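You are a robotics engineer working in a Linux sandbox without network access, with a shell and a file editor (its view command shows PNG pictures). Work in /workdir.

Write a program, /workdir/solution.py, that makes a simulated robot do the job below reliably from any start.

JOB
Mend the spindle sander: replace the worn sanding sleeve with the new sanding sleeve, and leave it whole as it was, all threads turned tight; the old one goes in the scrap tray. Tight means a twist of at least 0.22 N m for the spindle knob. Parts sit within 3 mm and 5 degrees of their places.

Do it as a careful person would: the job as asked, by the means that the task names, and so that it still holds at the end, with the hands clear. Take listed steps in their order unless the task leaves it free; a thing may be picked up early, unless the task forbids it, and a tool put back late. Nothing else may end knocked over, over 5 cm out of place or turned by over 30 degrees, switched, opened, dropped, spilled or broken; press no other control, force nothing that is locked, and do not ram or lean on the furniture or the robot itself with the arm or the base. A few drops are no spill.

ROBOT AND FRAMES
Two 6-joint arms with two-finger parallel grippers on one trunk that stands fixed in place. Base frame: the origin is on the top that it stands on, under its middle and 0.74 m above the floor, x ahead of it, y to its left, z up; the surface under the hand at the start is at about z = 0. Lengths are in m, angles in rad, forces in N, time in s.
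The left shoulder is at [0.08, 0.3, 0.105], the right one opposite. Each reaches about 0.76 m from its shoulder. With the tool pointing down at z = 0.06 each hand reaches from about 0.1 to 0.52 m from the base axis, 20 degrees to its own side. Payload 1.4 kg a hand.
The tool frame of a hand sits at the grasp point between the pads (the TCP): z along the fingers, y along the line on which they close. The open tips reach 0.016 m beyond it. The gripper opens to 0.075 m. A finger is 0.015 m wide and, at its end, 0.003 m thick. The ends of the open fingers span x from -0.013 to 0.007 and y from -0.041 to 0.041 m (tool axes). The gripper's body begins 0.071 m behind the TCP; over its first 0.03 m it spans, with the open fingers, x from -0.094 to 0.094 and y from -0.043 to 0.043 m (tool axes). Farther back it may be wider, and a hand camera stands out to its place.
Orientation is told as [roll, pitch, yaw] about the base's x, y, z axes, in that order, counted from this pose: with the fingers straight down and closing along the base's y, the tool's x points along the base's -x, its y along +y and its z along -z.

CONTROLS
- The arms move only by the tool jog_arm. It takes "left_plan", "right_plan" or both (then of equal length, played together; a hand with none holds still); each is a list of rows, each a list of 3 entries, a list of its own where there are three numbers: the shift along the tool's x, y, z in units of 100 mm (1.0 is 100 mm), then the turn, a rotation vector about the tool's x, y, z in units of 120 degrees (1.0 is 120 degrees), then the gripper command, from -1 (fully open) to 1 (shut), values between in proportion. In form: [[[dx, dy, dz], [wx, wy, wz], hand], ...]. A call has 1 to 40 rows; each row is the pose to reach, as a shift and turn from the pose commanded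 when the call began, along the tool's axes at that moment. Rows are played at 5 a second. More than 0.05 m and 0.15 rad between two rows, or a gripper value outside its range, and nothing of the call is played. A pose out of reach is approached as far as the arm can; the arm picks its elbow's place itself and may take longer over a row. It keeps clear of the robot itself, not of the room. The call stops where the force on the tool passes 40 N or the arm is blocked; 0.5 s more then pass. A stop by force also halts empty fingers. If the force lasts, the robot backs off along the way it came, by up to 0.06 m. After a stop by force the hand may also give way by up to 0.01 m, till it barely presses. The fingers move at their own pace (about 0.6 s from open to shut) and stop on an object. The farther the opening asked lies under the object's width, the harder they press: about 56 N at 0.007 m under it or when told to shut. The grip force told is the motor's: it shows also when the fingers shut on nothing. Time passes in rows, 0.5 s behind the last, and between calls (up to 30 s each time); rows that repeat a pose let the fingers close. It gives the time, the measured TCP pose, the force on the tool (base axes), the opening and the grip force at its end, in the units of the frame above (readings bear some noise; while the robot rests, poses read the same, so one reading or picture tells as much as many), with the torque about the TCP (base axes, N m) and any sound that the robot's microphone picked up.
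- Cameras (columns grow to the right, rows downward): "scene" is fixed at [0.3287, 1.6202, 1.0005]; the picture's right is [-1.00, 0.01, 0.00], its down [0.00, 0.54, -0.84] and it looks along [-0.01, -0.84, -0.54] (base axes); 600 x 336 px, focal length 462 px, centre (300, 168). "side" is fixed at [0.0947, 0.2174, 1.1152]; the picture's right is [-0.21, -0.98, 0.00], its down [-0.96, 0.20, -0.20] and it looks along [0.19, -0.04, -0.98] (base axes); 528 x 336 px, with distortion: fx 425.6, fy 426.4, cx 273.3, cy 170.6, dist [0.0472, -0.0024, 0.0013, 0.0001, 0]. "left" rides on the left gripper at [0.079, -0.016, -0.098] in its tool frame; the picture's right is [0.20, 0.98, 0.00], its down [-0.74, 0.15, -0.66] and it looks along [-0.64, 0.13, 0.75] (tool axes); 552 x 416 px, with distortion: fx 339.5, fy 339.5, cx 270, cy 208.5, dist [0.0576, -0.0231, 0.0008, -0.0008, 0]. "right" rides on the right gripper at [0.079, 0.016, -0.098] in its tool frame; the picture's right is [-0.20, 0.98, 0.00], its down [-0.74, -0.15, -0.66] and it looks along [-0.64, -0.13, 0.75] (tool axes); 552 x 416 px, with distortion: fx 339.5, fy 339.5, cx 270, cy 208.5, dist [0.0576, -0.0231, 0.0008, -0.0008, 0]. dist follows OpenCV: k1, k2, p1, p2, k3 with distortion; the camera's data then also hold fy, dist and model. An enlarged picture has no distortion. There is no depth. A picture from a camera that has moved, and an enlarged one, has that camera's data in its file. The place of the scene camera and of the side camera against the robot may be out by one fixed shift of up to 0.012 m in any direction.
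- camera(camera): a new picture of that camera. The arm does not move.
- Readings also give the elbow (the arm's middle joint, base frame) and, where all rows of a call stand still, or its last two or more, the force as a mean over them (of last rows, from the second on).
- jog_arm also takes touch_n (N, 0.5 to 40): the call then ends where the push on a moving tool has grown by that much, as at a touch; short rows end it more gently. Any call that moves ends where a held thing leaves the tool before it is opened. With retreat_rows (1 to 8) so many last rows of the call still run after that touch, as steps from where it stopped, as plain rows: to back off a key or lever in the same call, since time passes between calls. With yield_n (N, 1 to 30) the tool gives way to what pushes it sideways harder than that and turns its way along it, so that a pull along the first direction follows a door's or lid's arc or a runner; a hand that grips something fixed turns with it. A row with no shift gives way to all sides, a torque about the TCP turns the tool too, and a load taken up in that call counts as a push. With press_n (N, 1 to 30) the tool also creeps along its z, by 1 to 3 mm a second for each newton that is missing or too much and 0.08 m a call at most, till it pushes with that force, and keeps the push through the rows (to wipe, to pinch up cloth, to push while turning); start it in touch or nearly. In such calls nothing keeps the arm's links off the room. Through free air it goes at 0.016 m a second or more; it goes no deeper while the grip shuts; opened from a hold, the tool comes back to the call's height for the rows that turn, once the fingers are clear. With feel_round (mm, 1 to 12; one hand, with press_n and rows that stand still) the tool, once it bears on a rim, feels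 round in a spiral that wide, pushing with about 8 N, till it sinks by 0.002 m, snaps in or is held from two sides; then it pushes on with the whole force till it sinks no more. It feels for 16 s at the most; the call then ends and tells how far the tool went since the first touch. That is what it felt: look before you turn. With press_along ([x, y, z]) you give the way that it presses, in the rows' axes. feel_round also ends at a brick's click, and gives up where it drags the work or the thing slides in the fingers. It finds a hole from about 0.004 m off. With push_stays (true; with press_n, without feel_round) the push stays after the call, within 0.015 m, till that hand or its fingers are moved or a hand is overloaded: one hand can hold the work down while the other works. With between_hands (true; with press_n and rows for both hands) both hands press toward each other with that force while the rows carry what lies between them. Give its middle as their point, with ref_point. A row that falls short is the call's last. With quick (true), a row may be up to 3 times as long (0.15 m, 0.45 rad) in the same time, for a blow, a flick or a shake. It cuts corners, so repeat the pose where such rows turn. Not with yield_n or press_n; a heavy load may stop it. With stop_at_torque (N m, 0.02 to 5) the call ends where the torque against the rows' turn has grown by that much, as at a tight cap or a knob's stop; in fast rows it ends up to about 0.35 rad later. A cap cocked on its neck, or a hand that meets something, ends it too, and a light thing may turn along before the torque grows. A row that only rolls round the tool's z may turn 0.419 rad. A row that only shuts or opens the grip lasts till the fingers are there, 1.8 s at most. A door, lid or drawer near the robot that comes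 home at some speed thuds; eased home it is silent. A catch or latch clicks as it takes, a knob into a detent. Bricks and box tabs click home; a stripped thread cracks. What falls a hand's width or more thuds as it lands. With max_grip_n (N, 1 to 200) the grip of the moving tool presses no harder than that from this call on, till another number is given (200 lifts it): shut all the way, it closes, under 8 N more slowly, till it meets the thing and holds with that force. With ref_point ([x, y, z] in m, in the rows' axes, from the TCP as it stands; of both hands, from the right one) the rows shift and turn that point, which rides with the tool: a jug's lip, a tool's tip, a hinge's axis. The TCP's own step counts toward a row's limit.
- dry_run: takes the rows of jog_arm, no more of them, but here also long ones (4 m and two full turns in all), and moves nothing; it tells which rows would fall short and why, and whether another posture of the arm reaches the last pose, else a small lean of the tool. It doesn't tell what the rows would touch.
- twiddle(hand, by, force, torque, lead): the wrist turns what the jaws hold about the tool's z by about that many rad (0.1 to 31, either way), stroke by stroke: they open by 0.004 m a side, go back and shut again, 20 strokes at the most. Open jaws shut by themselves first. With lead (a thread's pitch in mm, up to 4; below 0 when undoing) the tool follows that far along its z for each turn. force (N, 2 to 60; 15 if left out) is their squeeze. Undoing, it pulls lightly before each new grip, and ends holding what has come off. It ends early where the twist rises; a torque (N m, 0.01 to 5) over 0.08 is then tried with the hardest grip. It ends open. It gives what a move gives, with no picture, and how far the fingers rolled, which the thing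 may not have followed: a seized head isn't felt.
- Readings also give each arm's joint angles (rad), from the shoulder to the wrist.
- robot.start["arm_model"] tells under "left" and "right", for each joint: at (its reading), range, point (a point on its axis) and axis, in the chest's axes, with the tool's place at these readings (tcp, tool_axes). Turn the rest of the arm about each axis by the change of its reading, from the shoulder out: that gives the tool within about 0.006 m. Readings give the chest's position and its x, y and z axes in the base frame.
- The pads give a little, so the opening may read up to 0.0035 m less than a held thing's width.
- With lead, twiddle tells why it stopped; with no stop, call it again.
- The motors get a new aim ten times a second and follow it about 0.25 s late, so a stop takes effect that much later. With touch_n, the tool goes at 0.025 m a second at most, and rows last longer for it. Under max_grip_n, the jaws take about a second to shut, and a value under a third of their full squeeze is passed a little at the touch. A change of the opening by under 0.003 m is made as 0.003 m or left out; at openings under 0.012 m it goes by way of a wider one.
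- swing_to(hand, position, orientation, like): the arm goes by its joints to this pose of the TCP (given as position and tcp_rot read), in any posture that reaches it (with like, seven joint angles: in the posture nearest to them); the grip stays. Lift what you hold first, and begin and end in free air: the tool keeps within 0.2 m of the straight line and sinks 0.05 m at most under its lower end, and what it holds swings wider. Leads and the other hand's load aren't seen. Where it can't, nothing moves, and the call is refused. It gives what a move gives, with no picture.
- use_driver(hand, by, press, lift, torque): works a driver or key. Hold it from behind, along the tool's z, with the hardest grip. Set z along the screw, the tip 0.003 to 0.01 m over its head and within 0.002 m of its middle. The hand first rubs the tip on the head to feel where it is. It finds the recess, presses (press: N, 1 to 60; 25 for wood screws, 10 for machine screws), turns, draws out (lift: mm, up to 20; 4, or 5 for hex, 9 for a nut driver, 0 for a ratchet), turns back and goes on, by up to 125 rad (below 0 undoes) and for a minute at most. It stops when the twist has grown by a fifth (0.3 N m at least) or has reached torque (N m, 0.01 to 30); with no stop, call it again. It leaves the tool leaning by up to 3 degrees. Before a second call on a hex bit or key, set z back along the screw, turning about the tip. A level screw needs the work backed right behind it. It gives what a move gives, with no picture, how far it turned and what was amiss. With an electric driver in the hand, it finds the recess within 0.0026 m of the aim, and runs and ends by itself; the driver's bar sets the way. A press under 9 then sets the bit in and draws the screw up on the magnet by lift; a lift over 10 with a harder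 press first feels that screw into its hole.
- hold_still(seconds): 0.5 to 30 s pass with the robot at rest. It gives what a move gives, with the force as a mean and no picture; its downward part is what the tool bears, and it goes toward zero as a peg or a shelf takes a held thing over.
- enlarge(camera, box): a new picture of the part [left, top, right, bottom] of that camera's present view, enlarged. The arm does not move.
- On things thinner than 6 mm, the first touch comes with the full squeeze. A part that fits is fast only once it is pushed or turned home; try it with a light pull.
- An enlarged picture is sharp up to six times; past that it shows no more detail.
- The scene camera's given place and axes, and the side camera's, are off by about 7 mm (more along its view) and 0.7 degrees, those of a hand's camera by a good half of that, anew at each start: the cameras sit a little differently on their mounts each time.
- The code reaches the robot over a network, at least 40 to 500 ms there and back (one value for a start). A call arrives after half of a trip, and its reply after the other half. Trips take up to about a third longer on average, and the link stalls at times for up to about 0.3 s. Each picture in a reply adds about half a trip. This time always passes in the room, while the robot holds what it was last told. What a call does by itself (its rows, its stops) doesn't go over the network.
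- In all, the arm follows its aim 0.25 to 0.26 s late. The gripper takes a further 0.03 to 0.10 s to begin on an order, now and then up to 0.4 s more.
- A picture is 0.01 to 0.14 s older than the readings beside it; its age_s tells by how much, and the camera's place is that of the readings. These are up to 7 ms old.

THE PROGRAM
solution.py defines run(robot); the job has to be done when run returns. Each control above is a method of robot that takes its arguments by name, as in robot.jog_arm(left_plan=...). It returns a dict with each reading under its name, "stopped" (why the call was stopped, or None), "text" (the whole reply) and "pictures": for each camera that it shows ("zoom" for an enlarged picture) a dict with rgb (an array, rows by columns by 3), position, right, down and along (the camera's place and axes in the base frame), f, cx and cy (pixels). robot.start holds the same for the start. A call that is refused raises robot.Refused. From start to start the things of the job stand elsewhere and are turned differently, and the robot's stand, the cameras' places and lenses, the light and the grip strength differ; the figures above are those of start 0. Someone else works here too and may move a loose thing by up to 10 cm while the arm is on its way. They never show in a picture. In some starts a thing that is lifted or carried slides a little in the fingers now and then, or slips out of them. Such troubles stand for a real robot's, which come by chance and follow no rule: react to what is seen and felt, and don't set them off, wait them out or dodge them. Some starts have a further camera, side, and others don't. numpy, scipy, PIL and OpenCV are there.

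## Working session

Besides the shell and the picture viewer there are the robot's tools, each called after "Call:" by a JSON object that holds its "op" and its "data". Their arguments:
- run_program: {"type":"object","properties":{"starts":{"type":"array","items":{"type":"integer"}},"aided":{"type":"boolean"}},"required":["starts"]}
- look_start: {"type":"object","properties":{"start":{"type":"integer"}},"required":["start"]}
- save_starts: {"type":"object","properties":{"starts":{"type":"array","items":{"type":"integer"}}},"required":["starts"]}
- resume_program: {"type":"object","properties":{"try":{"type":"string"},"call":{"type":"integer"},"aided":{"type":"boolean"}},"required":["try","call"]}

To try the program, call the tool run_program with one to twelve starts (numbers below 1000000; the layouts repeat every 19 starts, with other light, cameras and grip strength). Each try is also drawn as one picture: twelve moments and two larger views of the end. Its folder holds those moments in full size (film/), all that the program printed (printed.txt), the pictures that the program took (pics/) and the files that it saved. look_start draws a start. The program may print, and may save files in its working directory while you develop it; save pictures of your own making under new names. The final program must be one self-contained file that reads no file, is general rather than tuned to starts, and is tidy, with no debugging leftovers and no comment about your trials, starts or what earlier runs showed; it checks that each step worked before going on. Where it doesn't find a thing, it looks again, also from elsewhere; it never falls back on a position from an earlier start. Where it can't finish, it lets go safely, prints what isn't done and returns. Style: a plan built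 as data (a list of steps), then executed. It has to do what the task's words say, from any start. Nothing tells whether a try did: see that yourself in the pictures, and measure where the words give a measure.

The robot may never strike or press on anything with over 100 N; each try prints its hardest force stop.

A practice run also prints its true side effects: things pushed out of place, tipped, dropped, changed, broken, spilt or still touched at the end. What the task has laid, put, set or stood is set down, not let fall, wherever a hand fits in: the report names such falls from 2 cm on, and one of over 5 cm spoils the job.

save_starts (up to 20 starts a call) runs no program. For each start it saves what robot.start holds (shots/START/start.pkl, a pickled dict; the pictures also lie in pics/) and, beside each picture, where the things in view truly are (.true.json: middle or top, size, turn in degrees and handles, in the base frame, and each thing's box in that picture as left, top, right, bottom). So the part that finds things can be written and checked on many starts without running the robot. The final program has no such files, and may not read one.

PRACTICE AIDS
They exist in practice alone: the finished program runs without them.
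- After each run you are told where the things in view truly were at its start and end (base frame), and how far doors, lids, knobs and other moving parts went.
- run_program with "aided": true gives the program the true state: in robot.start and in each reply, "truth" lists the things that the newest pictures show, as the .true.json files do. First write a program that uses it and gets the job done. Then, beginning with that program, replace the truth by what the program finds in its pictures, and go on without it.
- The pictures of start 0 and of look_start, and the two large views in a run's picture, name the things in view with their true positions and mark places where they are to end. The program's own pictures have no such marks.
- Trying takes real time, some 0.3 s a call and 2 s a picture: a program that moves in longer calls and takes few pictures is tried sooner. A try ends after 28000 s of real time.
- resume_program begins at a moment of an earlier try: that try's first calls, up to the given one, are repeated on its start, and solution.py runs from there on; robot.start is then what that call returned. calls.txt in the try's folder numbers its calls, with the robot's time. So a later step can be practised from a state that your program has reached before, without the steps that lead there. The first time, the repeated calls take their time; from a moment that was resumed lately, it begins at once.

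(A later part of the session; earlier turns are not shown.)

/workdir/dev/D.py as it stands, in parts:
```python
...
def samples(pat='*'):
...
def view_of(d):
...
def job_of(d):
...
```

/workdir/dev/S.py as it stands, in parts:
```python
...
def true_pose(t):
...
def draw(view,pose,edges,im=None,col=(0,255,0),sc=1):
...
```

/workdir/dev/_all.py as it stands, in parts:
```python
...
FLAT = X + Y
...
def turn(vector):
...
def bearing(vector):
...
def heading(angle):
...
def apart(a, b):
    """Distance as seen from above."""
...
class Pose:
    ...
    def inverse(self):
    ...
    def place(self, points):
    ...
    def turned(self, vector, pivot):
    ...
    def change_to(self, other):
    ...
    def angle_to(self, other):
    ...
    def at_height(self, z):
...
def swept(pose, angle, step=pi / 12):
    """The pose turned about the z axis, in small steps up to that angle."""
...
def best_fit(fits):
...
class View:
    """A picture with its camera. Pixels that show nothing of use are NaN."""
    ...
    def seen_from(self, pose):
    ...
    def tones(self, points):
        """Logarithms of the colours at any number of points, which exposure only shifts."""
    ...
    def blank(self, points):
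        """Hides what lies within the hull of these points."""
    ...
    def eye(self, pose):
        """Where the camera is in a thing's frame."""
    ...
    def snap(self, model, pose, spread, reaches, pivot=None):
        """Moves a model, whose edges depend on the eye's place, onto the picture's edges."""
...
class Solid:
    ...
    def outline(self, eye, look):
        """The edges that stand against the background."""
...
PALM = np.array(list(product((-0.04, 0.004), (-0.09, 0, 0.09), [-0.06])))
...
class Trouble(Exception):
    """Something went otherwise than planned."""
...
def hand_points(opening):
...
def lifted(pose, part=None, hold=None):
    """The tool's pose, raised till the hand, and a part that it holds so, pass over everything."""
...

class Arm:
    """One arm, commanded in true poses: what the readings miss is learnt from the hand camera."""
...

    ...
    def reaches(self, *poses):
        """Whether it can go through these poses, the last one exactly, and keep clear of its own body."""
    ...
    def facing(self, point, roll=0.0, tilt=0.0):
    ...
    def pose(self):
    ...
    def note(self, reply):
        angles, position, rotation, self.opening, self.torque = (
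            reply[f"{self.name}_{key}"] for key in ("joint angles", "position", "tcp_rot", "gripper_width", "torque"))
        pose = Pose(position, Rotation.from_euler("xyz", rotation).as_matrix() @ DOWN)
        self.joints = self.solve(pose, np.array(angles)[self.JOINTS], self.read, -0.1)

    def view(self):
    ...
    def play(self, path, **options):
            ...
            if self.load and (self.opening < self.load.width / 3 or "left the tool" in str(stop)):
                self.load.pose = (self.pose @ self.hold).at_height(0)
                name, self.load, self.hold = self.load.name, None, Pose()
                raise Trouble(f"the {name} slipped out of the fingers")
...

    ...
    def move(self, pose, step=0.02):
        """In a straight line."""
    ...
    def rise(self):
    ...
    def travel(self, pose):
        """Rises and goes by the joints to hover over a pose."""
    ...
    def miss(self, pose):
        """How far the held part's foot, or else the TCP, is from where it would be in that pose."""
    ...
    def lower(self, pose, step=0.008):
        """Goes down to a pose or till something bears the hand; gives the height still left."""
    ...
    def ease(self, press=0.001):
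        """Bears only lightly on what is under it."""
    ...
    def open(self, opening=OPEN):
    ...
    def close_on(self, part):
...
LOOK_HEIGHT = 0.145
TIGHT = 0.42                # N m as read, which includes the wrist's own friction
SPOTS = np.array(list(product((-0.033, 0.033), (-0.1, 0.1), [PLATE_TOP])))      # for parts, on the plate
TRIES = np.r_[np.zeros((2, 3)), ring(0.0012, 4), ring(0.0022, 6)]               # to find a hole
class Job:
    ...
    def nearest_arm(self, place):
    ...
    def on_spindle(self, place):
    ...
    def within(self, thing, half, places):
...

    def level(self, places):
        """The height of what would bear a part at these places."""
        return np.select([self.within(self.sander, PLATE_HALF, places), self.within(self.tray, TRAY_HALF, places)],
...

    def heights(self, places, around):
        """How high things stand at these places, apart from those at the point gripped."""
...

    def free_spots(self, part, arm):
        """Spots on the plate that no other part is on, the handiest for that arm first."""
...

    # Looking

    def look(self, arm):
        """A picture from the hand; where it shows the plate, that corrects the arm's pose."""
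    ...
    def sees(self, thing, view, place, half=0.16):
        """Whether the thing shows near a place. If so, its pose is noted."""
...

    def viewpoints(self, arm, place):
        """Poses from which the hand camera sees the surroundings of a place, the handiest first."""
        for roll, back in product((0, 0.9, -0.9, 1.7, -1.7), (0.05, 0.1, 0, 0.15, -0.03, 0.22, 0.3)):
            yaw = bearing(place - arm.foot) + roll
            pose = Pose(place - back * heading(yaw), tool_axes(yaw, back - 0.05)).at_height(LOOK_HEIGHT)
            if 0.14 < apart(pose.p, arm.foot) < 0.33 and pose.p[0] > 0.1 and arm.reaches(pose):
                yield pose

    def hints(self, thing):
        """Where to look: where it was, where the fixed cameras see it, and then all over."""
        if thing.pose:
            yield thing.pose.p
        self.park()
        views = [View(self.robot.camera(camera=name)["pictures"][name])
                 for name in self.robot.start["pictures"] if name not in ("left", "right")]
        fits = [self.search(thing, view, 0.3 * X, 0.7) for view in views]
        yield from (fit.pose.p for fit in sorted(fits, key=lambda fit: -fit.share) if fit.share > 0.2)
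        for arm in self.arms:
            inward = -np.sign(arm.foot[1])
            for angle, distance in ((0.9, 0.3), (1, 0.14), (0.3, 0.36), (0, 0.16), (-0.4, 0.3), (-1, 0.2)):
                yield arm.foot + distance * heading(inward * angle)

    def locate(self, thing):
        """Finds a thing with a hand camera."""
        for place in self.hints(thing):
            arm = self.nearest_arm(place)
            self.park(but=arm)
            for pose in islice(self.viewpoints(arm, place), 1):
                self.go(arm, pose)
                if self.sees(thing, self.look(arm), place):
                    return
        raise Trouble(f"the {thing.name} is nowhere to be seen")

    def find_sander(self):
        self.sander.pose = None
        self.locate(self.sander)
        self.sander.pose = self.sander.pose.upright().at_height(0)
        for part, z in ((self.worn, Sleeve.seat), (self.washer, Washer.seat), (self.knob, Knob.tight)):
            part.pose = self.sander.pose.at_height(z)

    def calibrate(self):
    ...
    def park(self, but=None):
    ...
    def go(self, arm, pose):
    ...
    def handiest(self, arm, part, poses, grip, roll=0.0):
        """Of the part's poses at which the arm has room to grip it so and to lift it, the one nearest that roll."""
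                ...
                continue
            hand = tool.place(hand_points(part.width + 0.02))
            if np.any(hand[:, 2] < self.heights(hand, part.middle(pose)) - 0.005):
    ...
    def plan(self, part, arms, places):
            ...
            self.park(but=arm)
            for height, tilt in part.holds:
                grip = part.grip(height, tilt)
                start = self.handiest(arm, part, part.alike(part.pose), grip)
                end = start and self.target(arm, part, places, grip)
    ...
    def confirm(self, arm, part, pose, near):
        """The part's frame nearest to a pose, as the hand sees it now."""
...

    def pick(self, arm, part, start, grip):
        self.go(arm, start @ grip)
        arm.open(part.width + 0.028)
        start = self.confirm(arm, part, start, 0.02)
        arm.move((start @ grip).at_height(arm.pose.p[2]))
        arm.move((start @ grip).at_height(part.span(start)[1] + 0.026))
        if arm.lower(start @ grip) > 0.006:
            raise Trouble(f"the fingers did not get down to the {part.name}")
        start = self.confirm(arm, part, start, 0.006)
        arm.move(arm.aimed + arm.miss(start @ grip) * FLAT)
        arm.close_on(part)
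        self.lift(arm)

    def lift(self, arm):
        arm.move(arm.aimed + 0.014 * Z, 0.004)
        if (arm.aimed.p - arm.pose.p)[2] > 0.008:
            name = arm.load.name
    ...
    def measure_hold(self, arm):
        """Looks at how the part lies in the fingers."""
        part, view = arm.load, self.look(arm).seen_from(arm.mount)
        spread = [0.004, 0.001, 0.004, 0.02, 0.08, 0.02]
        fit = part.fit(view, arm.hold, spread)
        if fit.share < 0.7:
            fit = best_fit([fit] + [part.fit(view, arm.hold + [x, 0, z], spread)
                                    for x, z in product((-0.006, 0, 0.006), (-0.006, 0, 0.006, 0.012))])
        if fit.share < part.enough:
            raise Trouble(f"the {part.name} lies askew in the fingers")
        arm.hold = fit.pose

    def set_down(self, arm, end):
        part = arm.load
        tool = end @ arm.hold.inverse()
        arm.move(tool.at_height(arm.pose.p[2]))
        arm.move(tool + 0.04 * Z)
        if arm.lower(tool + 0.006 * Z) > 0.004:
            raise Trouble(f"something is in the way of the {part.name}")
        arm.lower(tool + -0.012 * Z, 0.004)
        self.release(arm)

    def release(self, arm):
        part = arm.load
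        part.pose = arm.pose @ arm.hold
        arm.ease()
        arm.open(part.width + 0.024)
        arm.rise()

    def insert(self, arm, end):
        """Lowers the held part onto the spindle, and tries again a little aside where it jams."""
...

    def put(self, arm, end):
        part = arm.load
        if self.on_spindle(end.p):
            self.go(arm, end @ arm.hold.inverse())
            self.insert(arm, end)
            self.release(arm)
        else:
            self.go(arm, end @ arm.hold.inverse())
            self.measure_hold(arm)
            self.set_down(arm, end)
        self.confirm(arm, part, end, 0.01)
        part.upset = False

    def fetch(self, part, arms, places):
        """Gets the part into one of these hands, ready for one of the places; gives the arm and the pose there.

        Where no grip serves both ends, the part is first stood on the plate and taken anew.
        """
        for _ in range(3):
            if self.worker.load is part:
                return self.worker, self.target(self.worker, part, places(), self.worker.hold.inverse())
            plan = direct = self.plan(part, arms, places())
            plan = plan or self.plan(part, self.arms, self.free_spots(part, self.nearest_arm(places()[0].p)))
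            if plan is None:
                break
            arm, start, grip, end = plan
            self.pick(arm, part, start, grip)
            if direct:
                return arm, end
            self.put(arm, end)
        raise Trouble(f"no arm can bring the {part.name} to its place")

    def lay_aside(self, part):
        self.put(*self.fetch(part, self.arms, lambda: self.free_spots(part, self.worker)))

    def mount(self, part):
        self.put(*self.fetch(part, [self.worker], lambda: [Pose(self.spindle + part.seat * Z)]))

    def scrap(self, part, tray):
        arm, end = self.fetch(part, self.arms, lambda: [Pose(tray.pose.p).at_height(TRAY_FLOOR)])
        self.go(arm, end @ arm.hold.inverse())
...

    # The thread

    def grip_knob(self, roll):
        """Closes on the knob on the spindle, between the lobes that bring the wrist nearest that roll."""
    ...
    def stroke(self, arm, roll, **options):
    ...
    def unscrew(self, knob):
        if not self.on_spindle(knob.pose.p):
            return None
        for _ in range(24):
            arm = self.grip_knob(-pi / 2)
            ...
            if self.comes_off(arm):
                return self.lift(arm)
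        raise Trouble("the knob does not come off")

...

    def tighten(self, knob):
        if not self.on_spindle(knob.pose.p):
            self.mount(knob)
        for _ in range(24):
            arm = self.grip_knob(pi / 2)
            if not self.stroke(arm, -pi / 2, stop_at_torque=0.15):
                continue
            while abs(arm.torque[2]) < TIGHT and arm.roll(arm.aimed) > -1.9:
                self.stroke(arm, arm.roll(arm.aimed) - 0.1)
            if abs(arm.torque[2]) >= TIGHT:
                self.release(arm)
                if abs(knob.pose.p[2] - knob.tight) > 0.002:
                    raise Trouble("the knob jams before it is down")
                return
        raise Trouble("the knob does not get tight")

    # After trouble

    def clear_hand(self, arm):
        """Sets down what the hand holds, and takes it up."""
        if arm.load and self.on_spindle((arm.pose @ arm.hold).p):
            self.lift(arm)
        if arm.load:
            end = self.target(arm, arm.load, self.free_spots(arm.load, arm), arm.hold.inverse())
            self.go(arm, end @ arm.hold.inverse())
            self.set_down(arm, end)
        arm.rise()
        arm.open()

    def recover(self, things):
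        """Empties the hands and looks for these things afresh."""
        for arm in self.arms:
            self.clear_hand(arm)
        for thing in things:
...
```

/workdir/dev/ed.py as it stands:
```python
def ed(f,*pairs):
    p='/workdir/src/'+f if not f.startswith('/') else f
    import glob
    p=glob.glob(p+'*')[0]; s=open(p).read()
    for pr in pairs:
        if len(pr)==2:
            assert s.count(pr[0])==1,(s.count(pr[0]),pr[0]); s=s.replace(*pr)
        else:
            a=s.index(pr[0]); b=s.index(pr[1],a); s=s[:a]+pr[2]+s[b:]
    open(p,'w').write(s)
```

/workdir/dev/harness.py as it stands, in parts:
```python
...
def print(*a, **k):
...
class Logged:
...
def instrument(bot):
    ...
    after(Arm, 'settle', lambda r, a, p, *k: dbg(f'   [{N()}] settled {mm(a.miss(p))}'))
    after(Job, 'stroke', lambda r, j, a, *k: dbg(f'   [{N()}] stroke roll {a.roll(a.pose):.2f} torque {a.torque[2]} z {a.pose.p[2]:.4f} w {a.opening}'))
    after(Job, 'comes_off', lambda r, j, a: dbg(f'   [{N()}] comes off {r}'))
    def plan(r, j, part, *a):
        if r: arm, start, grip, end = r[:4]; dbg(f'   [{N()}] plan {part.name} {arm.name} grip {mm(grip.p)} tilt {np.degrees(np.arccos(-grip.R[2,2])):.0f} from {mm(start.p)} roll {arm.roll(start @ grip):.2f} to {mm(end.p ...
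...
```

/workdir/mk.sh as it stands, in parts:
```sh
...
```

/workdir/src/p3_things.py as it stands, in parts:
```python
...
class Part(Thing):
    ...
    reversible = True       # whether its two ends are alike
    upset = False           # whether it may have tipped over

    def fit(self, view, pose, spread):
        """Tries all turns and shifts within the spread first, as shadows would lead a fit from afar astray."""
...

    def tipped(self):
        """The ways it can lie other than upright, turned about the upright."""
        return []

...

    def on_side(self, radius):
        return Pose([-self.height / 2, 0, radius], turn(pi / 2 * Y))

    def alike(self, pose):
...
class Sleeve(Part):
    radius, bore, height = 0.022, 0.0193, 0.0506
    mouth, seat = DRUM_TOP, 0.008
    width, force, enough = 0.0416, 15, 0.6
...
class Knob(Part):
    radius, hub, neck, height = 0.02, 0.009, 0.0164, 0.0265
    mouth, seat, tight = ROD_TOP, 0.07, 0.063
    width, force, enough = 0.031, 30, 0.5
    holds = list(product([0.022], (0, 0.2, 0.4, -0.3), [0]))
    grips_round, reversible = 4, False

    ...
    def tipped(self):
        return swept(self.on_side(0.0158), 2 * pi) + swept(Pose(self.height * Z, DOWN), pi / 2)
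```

View /workdir/dev/v.png

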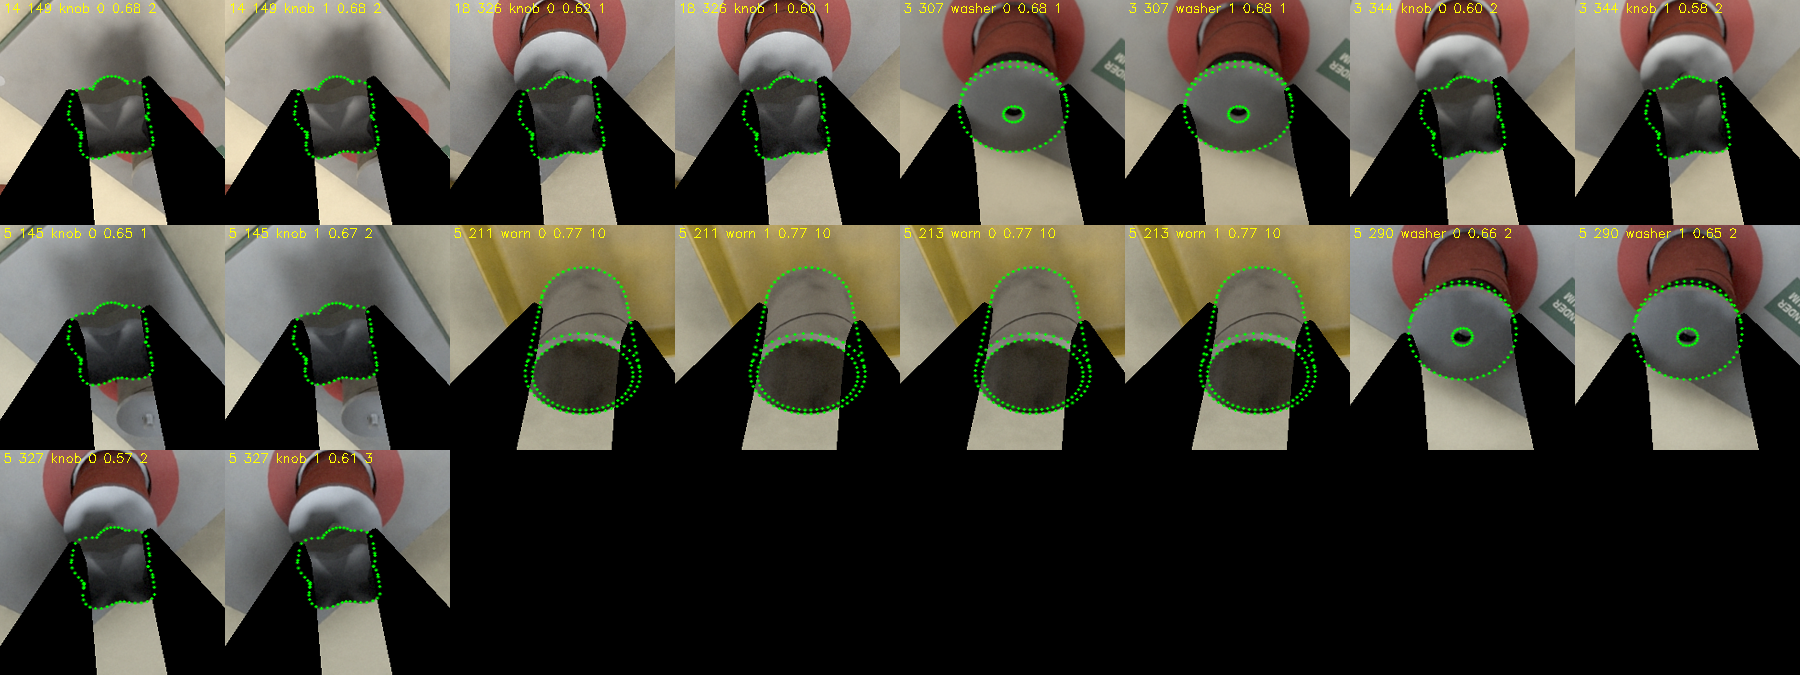

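```bash
cd /workdir/dev && export OPENBLAS_NUM_THREADS=1 && python3 - <<'EOF'
from ed import ed
ed('p3',
('''    def tint_fits(self, view, pose):
        edges = self.body.outline(view.eye(pose), self.look)
''','''    def tinted(self, view, fit):
        """The fit, or none of it where the colours are wrong."""
        edges = self.body.outline(view.eye(fit.pose), self.look)
'''),
("view.tones(pose.place(np.concatenate(inside)))","view.tones(fit.pose.place(np.concatenate(inside)))"),
('''        return len(tints) >= 20 and np.all((low < tints) & (tints < high), axis=1).mean() > self.pure
''','''        right = np.all((low < tints) & (tints < high), axis=1)
        return fit if right.sum() > self.pure * max(len(right), 30) else fit._replace(share=0)
'''),
('''        fit = view.snap(self.edges, pose, spread, [reach for reach in (20, 13, 8, 5) if reach < 2 * pixels] + [3, 3])
        return fit if self.tint_fits(view, fit.pose) else fit._replace(share=0)
''','''        reaches = [reach for reach in (20, 13, 8, 5) if reach < 2 * pixels] + [3, 3]
        return self.tinted(view, view.snap(self.edges, pose, spread, reaches))
'''),
('''        return super().fit(view, best_fit(starts).pose, np.minimum(spread, np.repeat([0.001, 0.06], 3)))
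''','''        spread = np.minimum(spread, np.repeat([0.002, 0.06], 3))
        return self.tinted(view, view.snap(self.edges, best_fit(starts).pose, spread, (4, 3, 3)))
'''))
EOF
python3 t_hold.py '*' "[0.004,0.001,0.014,0.02,0.3,0.02]"
```

```text
('knob', 0) 14 [0.57 0.59 0.72 0.83] [ 0.9 -0.   0.8] [0.3 0.4 0.4] [1.5 0.8 1.8]
('knob', 1) 14 [0.58 0.59 0.71 0.83] [0.9 0.  0.8] [0.4 0.5 0.5] [1.4 0.8 1.9]
('new', 0) 6 [0.71 0.71 0.74 0.76] [-0.1 -0.2  0.4] [0.2 0.2 0.2] [0.4 0.6 0.7]
('new', 1) 6 [0.71 0.71 0.73 0.76] [-0.1 -0.2  0.4] [0.2 0.2 0.2] [0.4 0.6 0.7]
('washer', 0) 10 [0.66 0.67 0.85 0.88] [ 0.8 -0.   0.5] [0.8 0.3 0.6] [2.4 0.5 1.6]
('washer', 1) 10 [0.66 0.67 0.85 0.88] [ 0.8 -0.   0.5] [0.8 0.3 0.5] [2.5 0.5 1.7]
('worn', 0) 12 [0.75 0.75 0.76 0.78] [0.9 3.8 1.3] [0.7 2.7 1.1] [1.8 9.3 2.4]
('worn', 1) 12 [0.75 0.75 0.76 0.78] [0.9 3.8 1.3] [0.7 2.7 1.1] [1.7 9.3 2.4]
```

```bash
cd /workdir/dev && export OPENBLAS_NUM_THREADS=1 && python3 - <<'EOF'
from ed import ed
ed('p3',
('''    upset = False           # whether it may have tipped over
''','''    upset = False           # whether it may have tipped over
    fallen = False          # whether it came to its place by slipping out of the fingers
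'''),
('''    holds = list(product([0.022], (0, 0.2, 0.4, -0.3), [0]))
''','''    holds = [*product([0.022], (0, 0.2, 0.4, -0.3), [0]),
             *product([0.0215], (0.8, -0.8, 0.7, -0.7, pi / 2, -pi / 2, pi - 0.8, 0.8 - pi), [0.007])]
'''),
('''    def tipped(self):
        return swept(self.on_side(self.radius), pi)
''','''    def tipped(self):
        return swept(self.on_side(), pi)
'''),
('''    def on_side(self, radius):
        return Pose([-self.height / 2, 0, radius], turn(pi / 2 * Y))
''','''    def on_side(self):
        return Pose([-self.height / 2, 0, self.flank], turn(pi / 2 * Y))
'''),
("swept(self.on_side(0.0158), 2 * pi)","swept(self.on_side(), 2 * pi)"),
("    radius, bore, height = 0.022, 0.0193, 0.0506\n","    radius, flank, bore, height = 0.022, 0.022, 0.0193, 0.0506\n"),
("    radius, hub, neck, height = 0.02, 0.009, 0.0164, 0.0265\n","    radius, flank, hub, neck, height = 0.02, 0.0158, 0.009, 0.0164, 0.0265\n"),
)
ed('p4',
('''class Arm:''','''def drawn_back(pose):
    """The tool's pose, so far back along the fingers that the hand camera sees what they would grip."""
    return pose @ Pose(-min(0.07, (lifted(pose).p - pose.p)[2]) * Z)


class Arm:'''),
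('''                self.load.pose = (self.pose @ self.hold).at_height(0)
''','''                self.load.pose, self.load.fallen = (self.pose @ self.hold).at_height(0), True
'''),
('''        angles, position, rotation, self.opening, self.torque = (
            reply[f"{self.name}_{key}"] for key in ("joint angles", "position", "tcp_rot", "gripper_width", "torque"))
''','''        angles, position, rotation, self.opening = (
            reply[f"{self.name}_{key}"] for key in ("joint angles", "position", "tcp_rot", "gripper_width"))
'''))
ed('p5',
("TIGHT = 0.42                # N m as read, which includes the wrist's own friction\n","TIGHT = 0.4                 # N m: what is asked for, with a margin for the wrist's own friction\n"),
('''    def level(self, places):
        """The height''','''    def in_tray(self, part):
        return self.within(self.tray, TRAY_HALF, part.middle(part.pose)[None])[0]

    def level(self, places):
        """The height'''),
('''    # Looking
''','''    def tray_spots(self):
        spots = np.array([(0, 0, 0), *product((-0.035, 0.035), (-0.02, 0.02), [0])])
        return [Pose(spot).at_height(TRAY_FLOOR) for spot in self.tray.pose.place(spots)]

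    # Looking
'''),
('''    def viewpoints(self''','''    def find_sander(''','''    def viewpoints(self, arm, place):
        """Ever new poses from which the hand camera sees a place ahead of the fingers, the best first."""
        def cost(pose):
            x, y, z = (pose @ arm.mount).inverse().place(place)
            return norm([x / 2, y + 0.35 * z]) / max(z, 0.01) + z

        toward, taken = bearing(place - arm.foot), [arm.pose]
        poses = [arm.facing(arm.foot + distance * heading(toward + aside) + LOOK_HEIGHT * Z, roll, tilt)
                 for distance, aside, roll, tilt in product((0.15, 0.2, 0.25, 0.3), (0, 0.35, -0.35),
                                                            (0, 0.7, -0.7, 1.4, -1.4), (0, 0.25, 0.5))]
        for pose in sorted(poses, key=cost)[:60]:
            new = all(pose.angle_to(old) > 0.5 or apart(pose.p, old.p) > 0.1 for old in taken)
            if new and pose.p[0] > 0.1 and arm.reaches(pose):
                taken.append(pose)
                yield pose

    def hints(self, thing):
        """Where to look, and how often: where it was, where the fixed cameras see it, and then all over."""
        if thing.pose:
            yield thing.pose.p, 2
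        self.park()
        views = [View(self.robot.camera(camera=name)["pictures"][name])
                 for name in self.robot.start["pictures"] if name not in ("left", "right")]
        fits = [self.search(thing, view, 0.3 * X, 0.7) for view in views]
        yield from ((fit.pose.p, 2) for fit in sorted(fits, key=lambda fit: -fit.share) if fit.share > 0.2)
        for arm in self.arms:
            inward = -np.sign(arm.foot[1])
            for angle, distance in ((0.9, 0.3), (1, 0.14), (0.3, 0.36), (0, 0.16), (-0.4, 0.3), (-1, 0.2)):
                yield arm.foot + distance * heading(inward * angle), 1

    def sights(self, thing, place, half, looks):
        """Whether the nearer hand sees the thing round a place in one of so many looks."""
        arm = self.nearest_arm(place)
        self.park(but=arm)
        for pose in islice(self.viewpoints(arm, place), looks):
            arm.travel(pose)
            if self.sees(thing, self.look(arm), place, half):
                return True
        return False

    def locate(self, thing):
        """Finds a thing with a hand camera, and makes sure of it from another side."""
        for place, looks in self.hints(thing):
            if self.sights(thing, place, 0.16, looks) and self.sights(thing, thing.pose.p, 0.05, 2):
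                return
        raise Trouble(f"the {thing.name} is nowhere to be seen")

'''),
('''            hand = tool.place(hand_points(part.width + 0.02))''','''    def plan(''','''            back = drawn_back(tool)
            hand = np.concatenate([at.place(hand_points(part.width + 0.02)) for at in (tool, back)])
            if np.any(hand[:, 2] < self.heights(hand, part.middle(pose)) - 0.005):
                continue
            if arm.reaches(lifted(back), back, lifted(tool, part, grip.inverse()), tool):
                return pose
        return None

    def target(self, arm, part, places, grip):
        """The pose to give a part at the first of these places that the arm can bring it to."""
        for place in places:
            screws = part is self.knob and self.on_spindle(place.p)
            if screws and grip.R[2, 2] > -0.985:
                continue
            poses = [place.turned(yaw * Z, part.middle(place)) for yaw in np.arange(24) * pi / 12]
            pose = self.handiest(arm, part, poses, grip, pi / 2 * screws)
            if pose:
                return pose
        return None

    def destination(self, arm, places):
        """The same for the part in the hand, which has to go somewhere."""
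        pose = self.target(arm, arm.load, places, arm.hold.inverse())
        if pose is None:
            raise Trouble(f"the {arm.name} arm finds no place for the {arm.load.name}")
        return pose

'''),
('''            for height, tilt in part.holds:
                grip = part.grip(height, tilt)
''','''            for hold in part.holds:
                grip = part.grip(*hold)
'''),
('''    def pick(self''','''    def lift(''','''    def pick(self, arm, part, start, grip):
        back = drawn_back(start @ grip)
        self.go(arm, back)
        arm.open(part.width + 0.028)
        arm.move(back)
        start = self.confirm(arm, part, start, 0.02)
        arm.move((start @ grip).at_height(arm.pose.p[2]))
        arm.move((start @ grip).at_height(min(part.span(start)[1] + 0.026, arm.pose.p[2])))
        if arm.lower(start @ grip) > 0.006:
            raise Trouble(f"the fingers did not get down to the {part.name}")
        start = self.confirm(arm, part, start, 0.006)
        arm.move(arm.aimed + arm.miss(start @ grip) * FLAT)
        arm.close_on(part)
        self.lift(arm)

'''),
('''        part, view = arm.load, self.look(arm)''','''    def insert(''','''        part, view = arm.load, self.look(arm).seen_from(arm.mount)
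        fit = part.fit(view, arm.hold, [0.004, 0.001, 0.014, 0.02, 0.3, 0.02])
        if fit.share < part.enough:
            fit = part.fit(view, arm.hold, [0.012, 0.001, 0.014, 0.02, 0.8, 0.02])
        if fit.share < part.enough:
            raise Trouble(f"the {part.name} lies askew in the fingers")
        arm.hold = fit.pose

    def set_down(self, arm, end):
        tool = end @ arm.hold.inverse()
        arm.move(tool.at_height(arm.pose.p[2]))
        arm.move(tool + 0.04 * Z)
        if arm.lower(tool + 0.006 * Z) > 0.014:
            raise Trouble(f"something is in the way of the {arm.load.name}")
        arm.lower(tool + -0.012 * Z, 0.004)
        self.release(arm)

    def release(self, arm):
        part = arm.load
        part.pose = arm.pose @ arm.hold
        arm.ease()
        arm.open(part.width + 0.024)
        arm.move(drawn_back(arm.aimed), 0.012)

'''),
('''    def put(self''','''    # The thread''','''    def put(self, arm, end):
        part = arm.load
        self.go(arm, end @ arm.hold.inverse())
        if self.on_spindle(end.p):
            self.insert(arm, end)
            self.release(arm)
        else:
            self.measure_hold(arm)
            self.set_down(arm, end)
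        self.confirm(arm, part, end, 0.01)
        part.upset = part.pose.R[2, 2] < 0.9

    def fetch(self, part, arms, places):
        """Gets the part into one of these hands, ready for one of the places; gives the arm and the pose there.

        Where no grip serves both ends, the part is first stood on the plate, or else laid there, and taken anew.
        """
        for _ in range(4):
            spots = self.free_spots(part, self.nearest_arm(places[0].p))
            plan = direct = self.plan(part, arms, places)
            plan = plan or self.plan(part, self.arms, spots)
            plan = plan or self.plan(part, self.arms, [spot @ part.on_side() for spot in spots] * (part is self.knob))
            if plan is None:
                break
            arm, start, grip, end = plan
            self.pick(arm, part, start, grip)
            if direct:
                return arm, end
            self.put(arm, end)
        raise Trouble(f"no arm can bring the {part.name} to its place")

    def lay_aside(self, part):
        arm, spots = self.worker, self.free_spots(part, self.worker)
        if arm.load:
            self.put(arm, self.destination(arm, spots))
        elif self.on_spindle(part.pose.p):
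            self.put(*self.fetch(part, [arm], spots))

    def mount(self, part):
        if not self.on_spindle(part.pose.p) or part.pose.p[2] > part.seat + 0.002:
            self.put(*self.fetch(part, [self.worker], [Pose(self.spindle + part.seat * Z)]))

    def scrap(self, part, tray):
        fallen, part.fallen = part.fallen, False
        if self.in_tray(part) and not fallen:
            return
        arm, end = self.fetch(part, self.arms, self.tray_spots())
        self.go(arm, end @ arm.hold.inverse())
        if not self.sees(tray, self.look(arm), end.p, 0.12):
            raise Trouble("the scrap tray is not where it was")
        self.put(arm, self.destination(arm, self.tray_spots()))
        if not (self.sees(tray, self.look(arm), tray.pose.p, 0.03) and self.in_tray(part)):
            raise Trouble(f"the {part.name} is not seen in the scrap tray")

'''),
('''        if not self.on_spindle(knob.pose.p):
            return None
''','''        if not self.on_spindle(knob.pose.p):
            return
'''),
('''                return self.lift(arm)
''','''                self.lift(arm)
                return
'''),
('''    def tighten(self''','''    def recover(''','''    def tighten(self, knob):
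        """Turns the knob till a stroke from a fresh grip meets the full torque at once."""
        self.mount(knob)
        for _ in range(24):
            arm = self.grip_knob(pi / 2)
            arm.ease()
            roll = arm.roll(arm.pose)
            if self.stroke(arm, -pi / 2, stop_at_torque=TIGHT) and roll - arm.roll(arm.pose) < 0.35:
                break
        else:
            raise Trouble("the knob does not get tight")
        self.release(arm)
        if self.confirm(arm, knob, knob.pose, 0.01).p[2] > knob.tight + 0.0025:
            self.unscrew(knob)
            raise Trouble("the knob jams before it is down")

    # After trouble

    def clear_hand(self, arm):
        """Lets go of what sits on the spindle, and sets any other load down."""
        part = arm.load
        if part:
            foot = (arm.pose @ arm.hold).p
            if self.on_spindle(foot) and foot[2] < part.mouth - 0.002:
                self.release(arm)
            else:
                end = self.destination(arm, self.free_spots(part, arm) + [part.pose] * (not self.on_spindle(part.pose.p)))
                self.go(arm, end @ arm.hold.inverse())
                self.set_down(arm, end)
        arm.rise()
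        arm.open()

'''))
EOF
sed -i 's/ torque {a.torque\[2\]}//' harness.py
cat > t_tray.py <<'EOF'
from D import *
res={}; ims=[]
for d in samples('*'):
    t=d['truth'].get('scrap tray')
    if not t or not d['tray']: continue
    v=view_of(d); j=job_of(d); tool=Pose(*d['tool']); v.blank(tool.place(PALM))
    m=Pose(*d['W']).place(np.array(t['centre']))*FLAT
    if apart(tool.p,m)>0.12: continue
    f=j.search(j.tray,v,m+[0.02,0.01,0],0.12); e=f.pose.p-m
    print(d['run'],d['n'],d['load'],round(f.share,2),(e*1e3).round(0))
EOF
python3 t_tray.py
```

```text
022_start14 215 worn sleeve 0.73 [-4.  0.  4.]
022_start14 217 worn sleeve 0.75 [-4.  1.  4.]
022_start14 231 None 0.95 [-4.  1.  3.]
022_start15 210 worn sleeve 0.8 [-4.  4.  3.]
022_start15 212 worn sleeve 0.79 [-4.  4.  3.]
022_start15 227 None 0.97 [-4.  4.  3.]
022_start18 209 worn sleeve 0.6 [-1.  5.  3.]
022_start18 211 worn sleeve 0.59 [-2.  5.  3.]
022_start18 226 None 0.82 [-3.  5.  3.]
022_start2 47 None 0.97 [-4.  2.  4.]
022_start2 50 None 0.68 [-9. 24. -0.]
022_start2 84 None 0.97 [-4.  2.  4.]
022_start2 87 None 0.67 [-8. 24. -0.]
022_start2 121 None 0.96 [-4.  2.  4.]
022_start2 124 None 0.68 [-9. 24. -0.]
022_start3 209 worn sleeve 0.65 [-3.  2.  3.]
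022_start3 211 worn sleeve 0.66 [-3.  2.  3.]
022_start3 226 None 0.85 [-3.  1.  3.]
022_start4 209 worn sleeve 0.75 [-9.  1.  5.]
022_start4 211 worn sleeve 0.76 [-9.  0.  5.]
022_start4 224 None 0.98 [-9.  1.  5.]
022_start4 288 None 0.92 [-8.  1.  8.]
022_start4 291 None 0.95 [-9.  0.  6.]
022_start4 309 None 0.74 [-5. -2.  2.]
022_start5 211 worn sleeve 0.72 [-12. -25.   3.]
022_start5 213 worn sleeve 0.73 [-13. -25.   3.]
022_start5 228 None 0.67 [ 7. 20. -3.]
022_start6 208 None 0.78 [ -6. -19.   0.]
022_start6 211 None 0.37 [ 23. -94.  -1.]
022_start6 214 None 0.72 [ 3. -0. -0.]
022_start6 220 None 0.77 [-3.  7.  2.]
022_start6 254 None 0.92 [-2.  3.  5.]
022_start6 257 None 0.32 [  79. -107.    0.]
022_start6 260 None 0.74 [ 3. -0. -1.]
022_start6 266 None 0.59 [-20.  18.   0.]
022_start7 176 None 0.96 [-3. -0.  4.]
022_start7 214 None 0.92 [-2. -0.  4.]
```

```bash
cd /workdir/dev && export OPENBLAS_NUM_THREADS=1 && cat > t_tray2.py <<'EOF'
from D import *
ims=[]
for r,n in [(2,50),(5,211),(5,228),(6,208),(6,211),(6,266)]:
  for d in samples(f'022_start{r}'):
    if d['n']!=n: continue
    t=d['truth'].get('scrap tray')
    v=view_of(d); j=job_of(d); tool=Pose(*d['tool']); v.blank(tool.place(PALM))
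    W=Pose(*d['W']); P=W@true_pose(t); m=P.p*FLAT
    f=j.search(j.tray,v,m+[0.02,0.01,0],0.12); g=j.tray.refine(v,P)
    print(r,n,f.share,g.share,P.change_to(f.pose).round(3),P.change_to(g.pose).round(3))
    im=draw(v,f.pose,j.tray.edges(v.eye(f.pose))); ims.append(draw(v,g.pose,j.tray.edges(v.eye(g.pose)),im,(0,0,255)))
cv2.imwrite('v.png',np.vstack([np.hstack(ims[0:3]),np.hstack(ims[3:6])]))
EOF
python3 t_tray2.py
```

```text
2 50 0.6770833333215786 0.6769818729706959 [-0.009  0.024 -0.    -0.003  0.001 -1.575] [-0.002  0.004  0.001 -0.002  0.003 -0.004]
5 211 0.7224251826478787 0.7660792933437015 [-0.012 -0.025  0.003  0.     0.002 -3.135] [-0.009  0.002  0.003  0.    -0.002  0.008]
5 228 0.6712726194467118 0.43394325519430227 [ 0.007  0.02  -0.003 -0.002  0.006  1.578] [-0.002  0.004 -0.001 -0.002  0.005  0.072]
6 208 0.7767783855569774 0.7902404408274075 [-0.006 -0.019  0.    -0.001 -0.     1.562] [-0.001  0.001  0.006 -0.001 -0.002 -0.01 ]
6 211 0.3734431854666096 0.5677821312334013 [ 0.023 -0.094 -0.001 -0.003  0.002  3.024] [ 0.003 -0.     0.     0.001  0.001 -0.004]
6 266 0.5888745519747755 0.762316120982181 [-0.02   0.018  0.     0.001 -0.002  1.563] [-0.002  0.007  0.002 -0.    -0.    -0.008]
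```

View /workdir/dev/v.png

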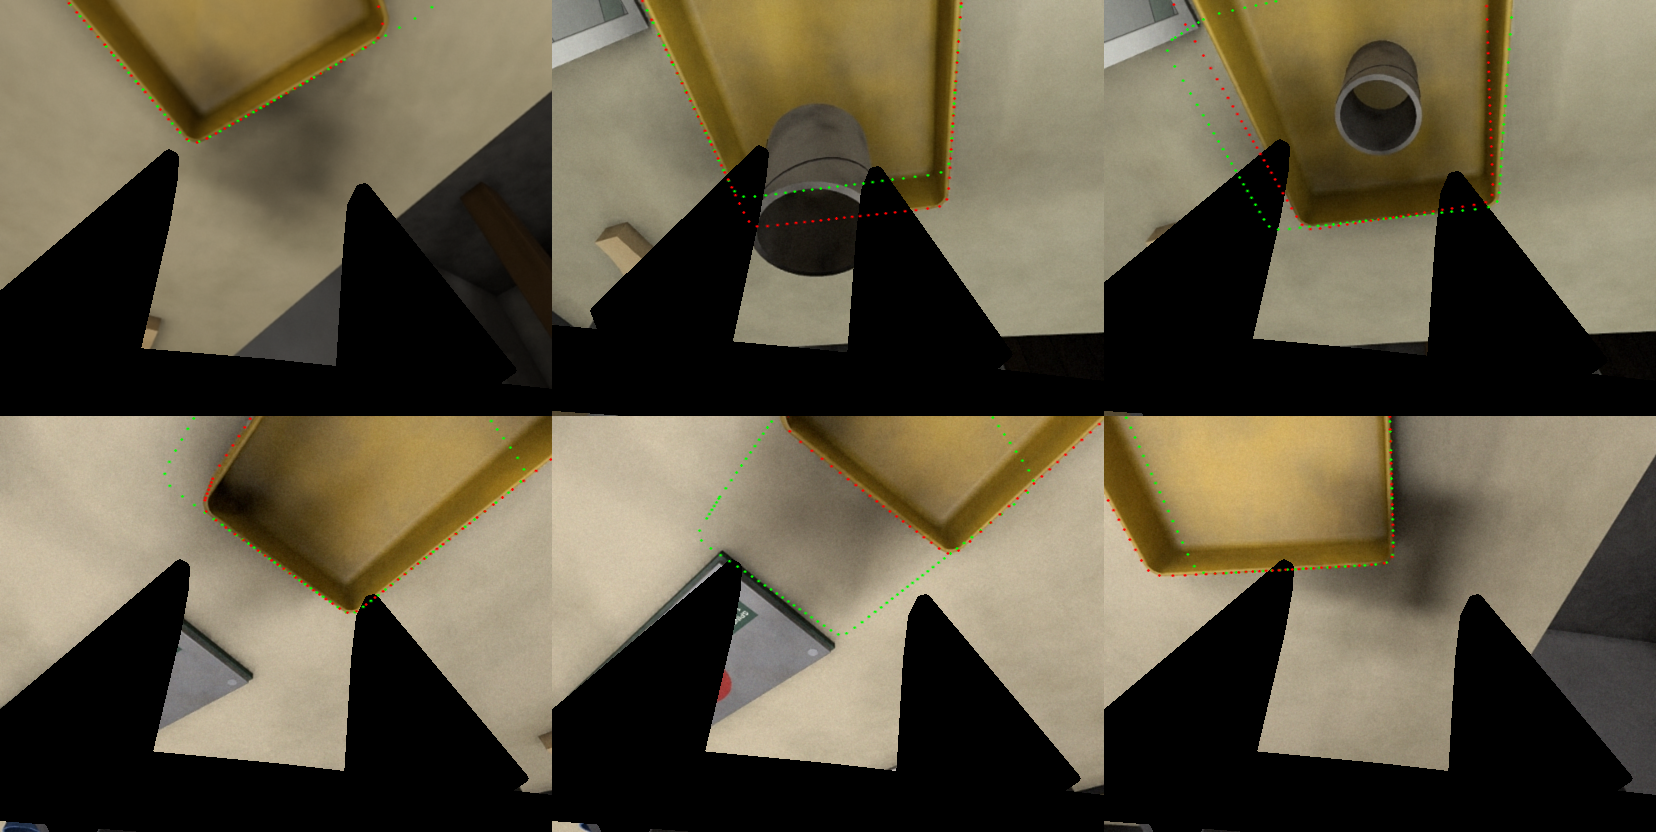

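```bash
cd /workdir/dev && export OPENBLAS_NUM_THREADS=1 && python3 - <<'EOF'
from ed import ed
ed('p3',("    enough = 0.45\n","    radius, enough = 0.042, 0.45\n"),
("Solid((ring(0.042, count), PLATE_TOP","Solid((ring(self.radius, count), PLATE_TOP"),
("circle_edges(PLATE_TOP * Z, 0.042, 24, RED)","circle_edges(PLATE_TOP * Z, self.radius, 24, RED)"),
("step, enough = 0.012, 0.35","radius, step, enough = 0.1, 0.012, 0.4"))
ed('p5',
('''    def viewpoints(self, arm, place):
        """Ever new poses from which the hand camera sees a place ahead of the fingers, the best first."""''',
'''    def viewpoints(self, arm, place, radius):
        """Ever new poses from which the hand camera sees a thing this big ahead of the fingers, the best first."""'''),
("norm([x / 2, y + 0.35 * z])","norm([x / 2, y + 0.42 * z - 0.8 * radius])"),
("self.viewpoints(arm, place)","self.viewpoints(arm, place, thing.radius)"),
('''        fits = []
        if thing in self.parts and''','''        fits = []
        if thing.pose and apart(thing.pose.p, place) < 0.02:
            fits.append(thing.refine(view, thing.pose))
        if thing in self.parts and'''),
("        if half > 0.01 or not fits:\n","        if half > 0.01 or not self.on_spindle(place):\n"))
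EOF
cd .. && ./mk.sh && python3 -c "
import ast;ast.parse(open('solution.py').read())"
```

```text
(no output)
```

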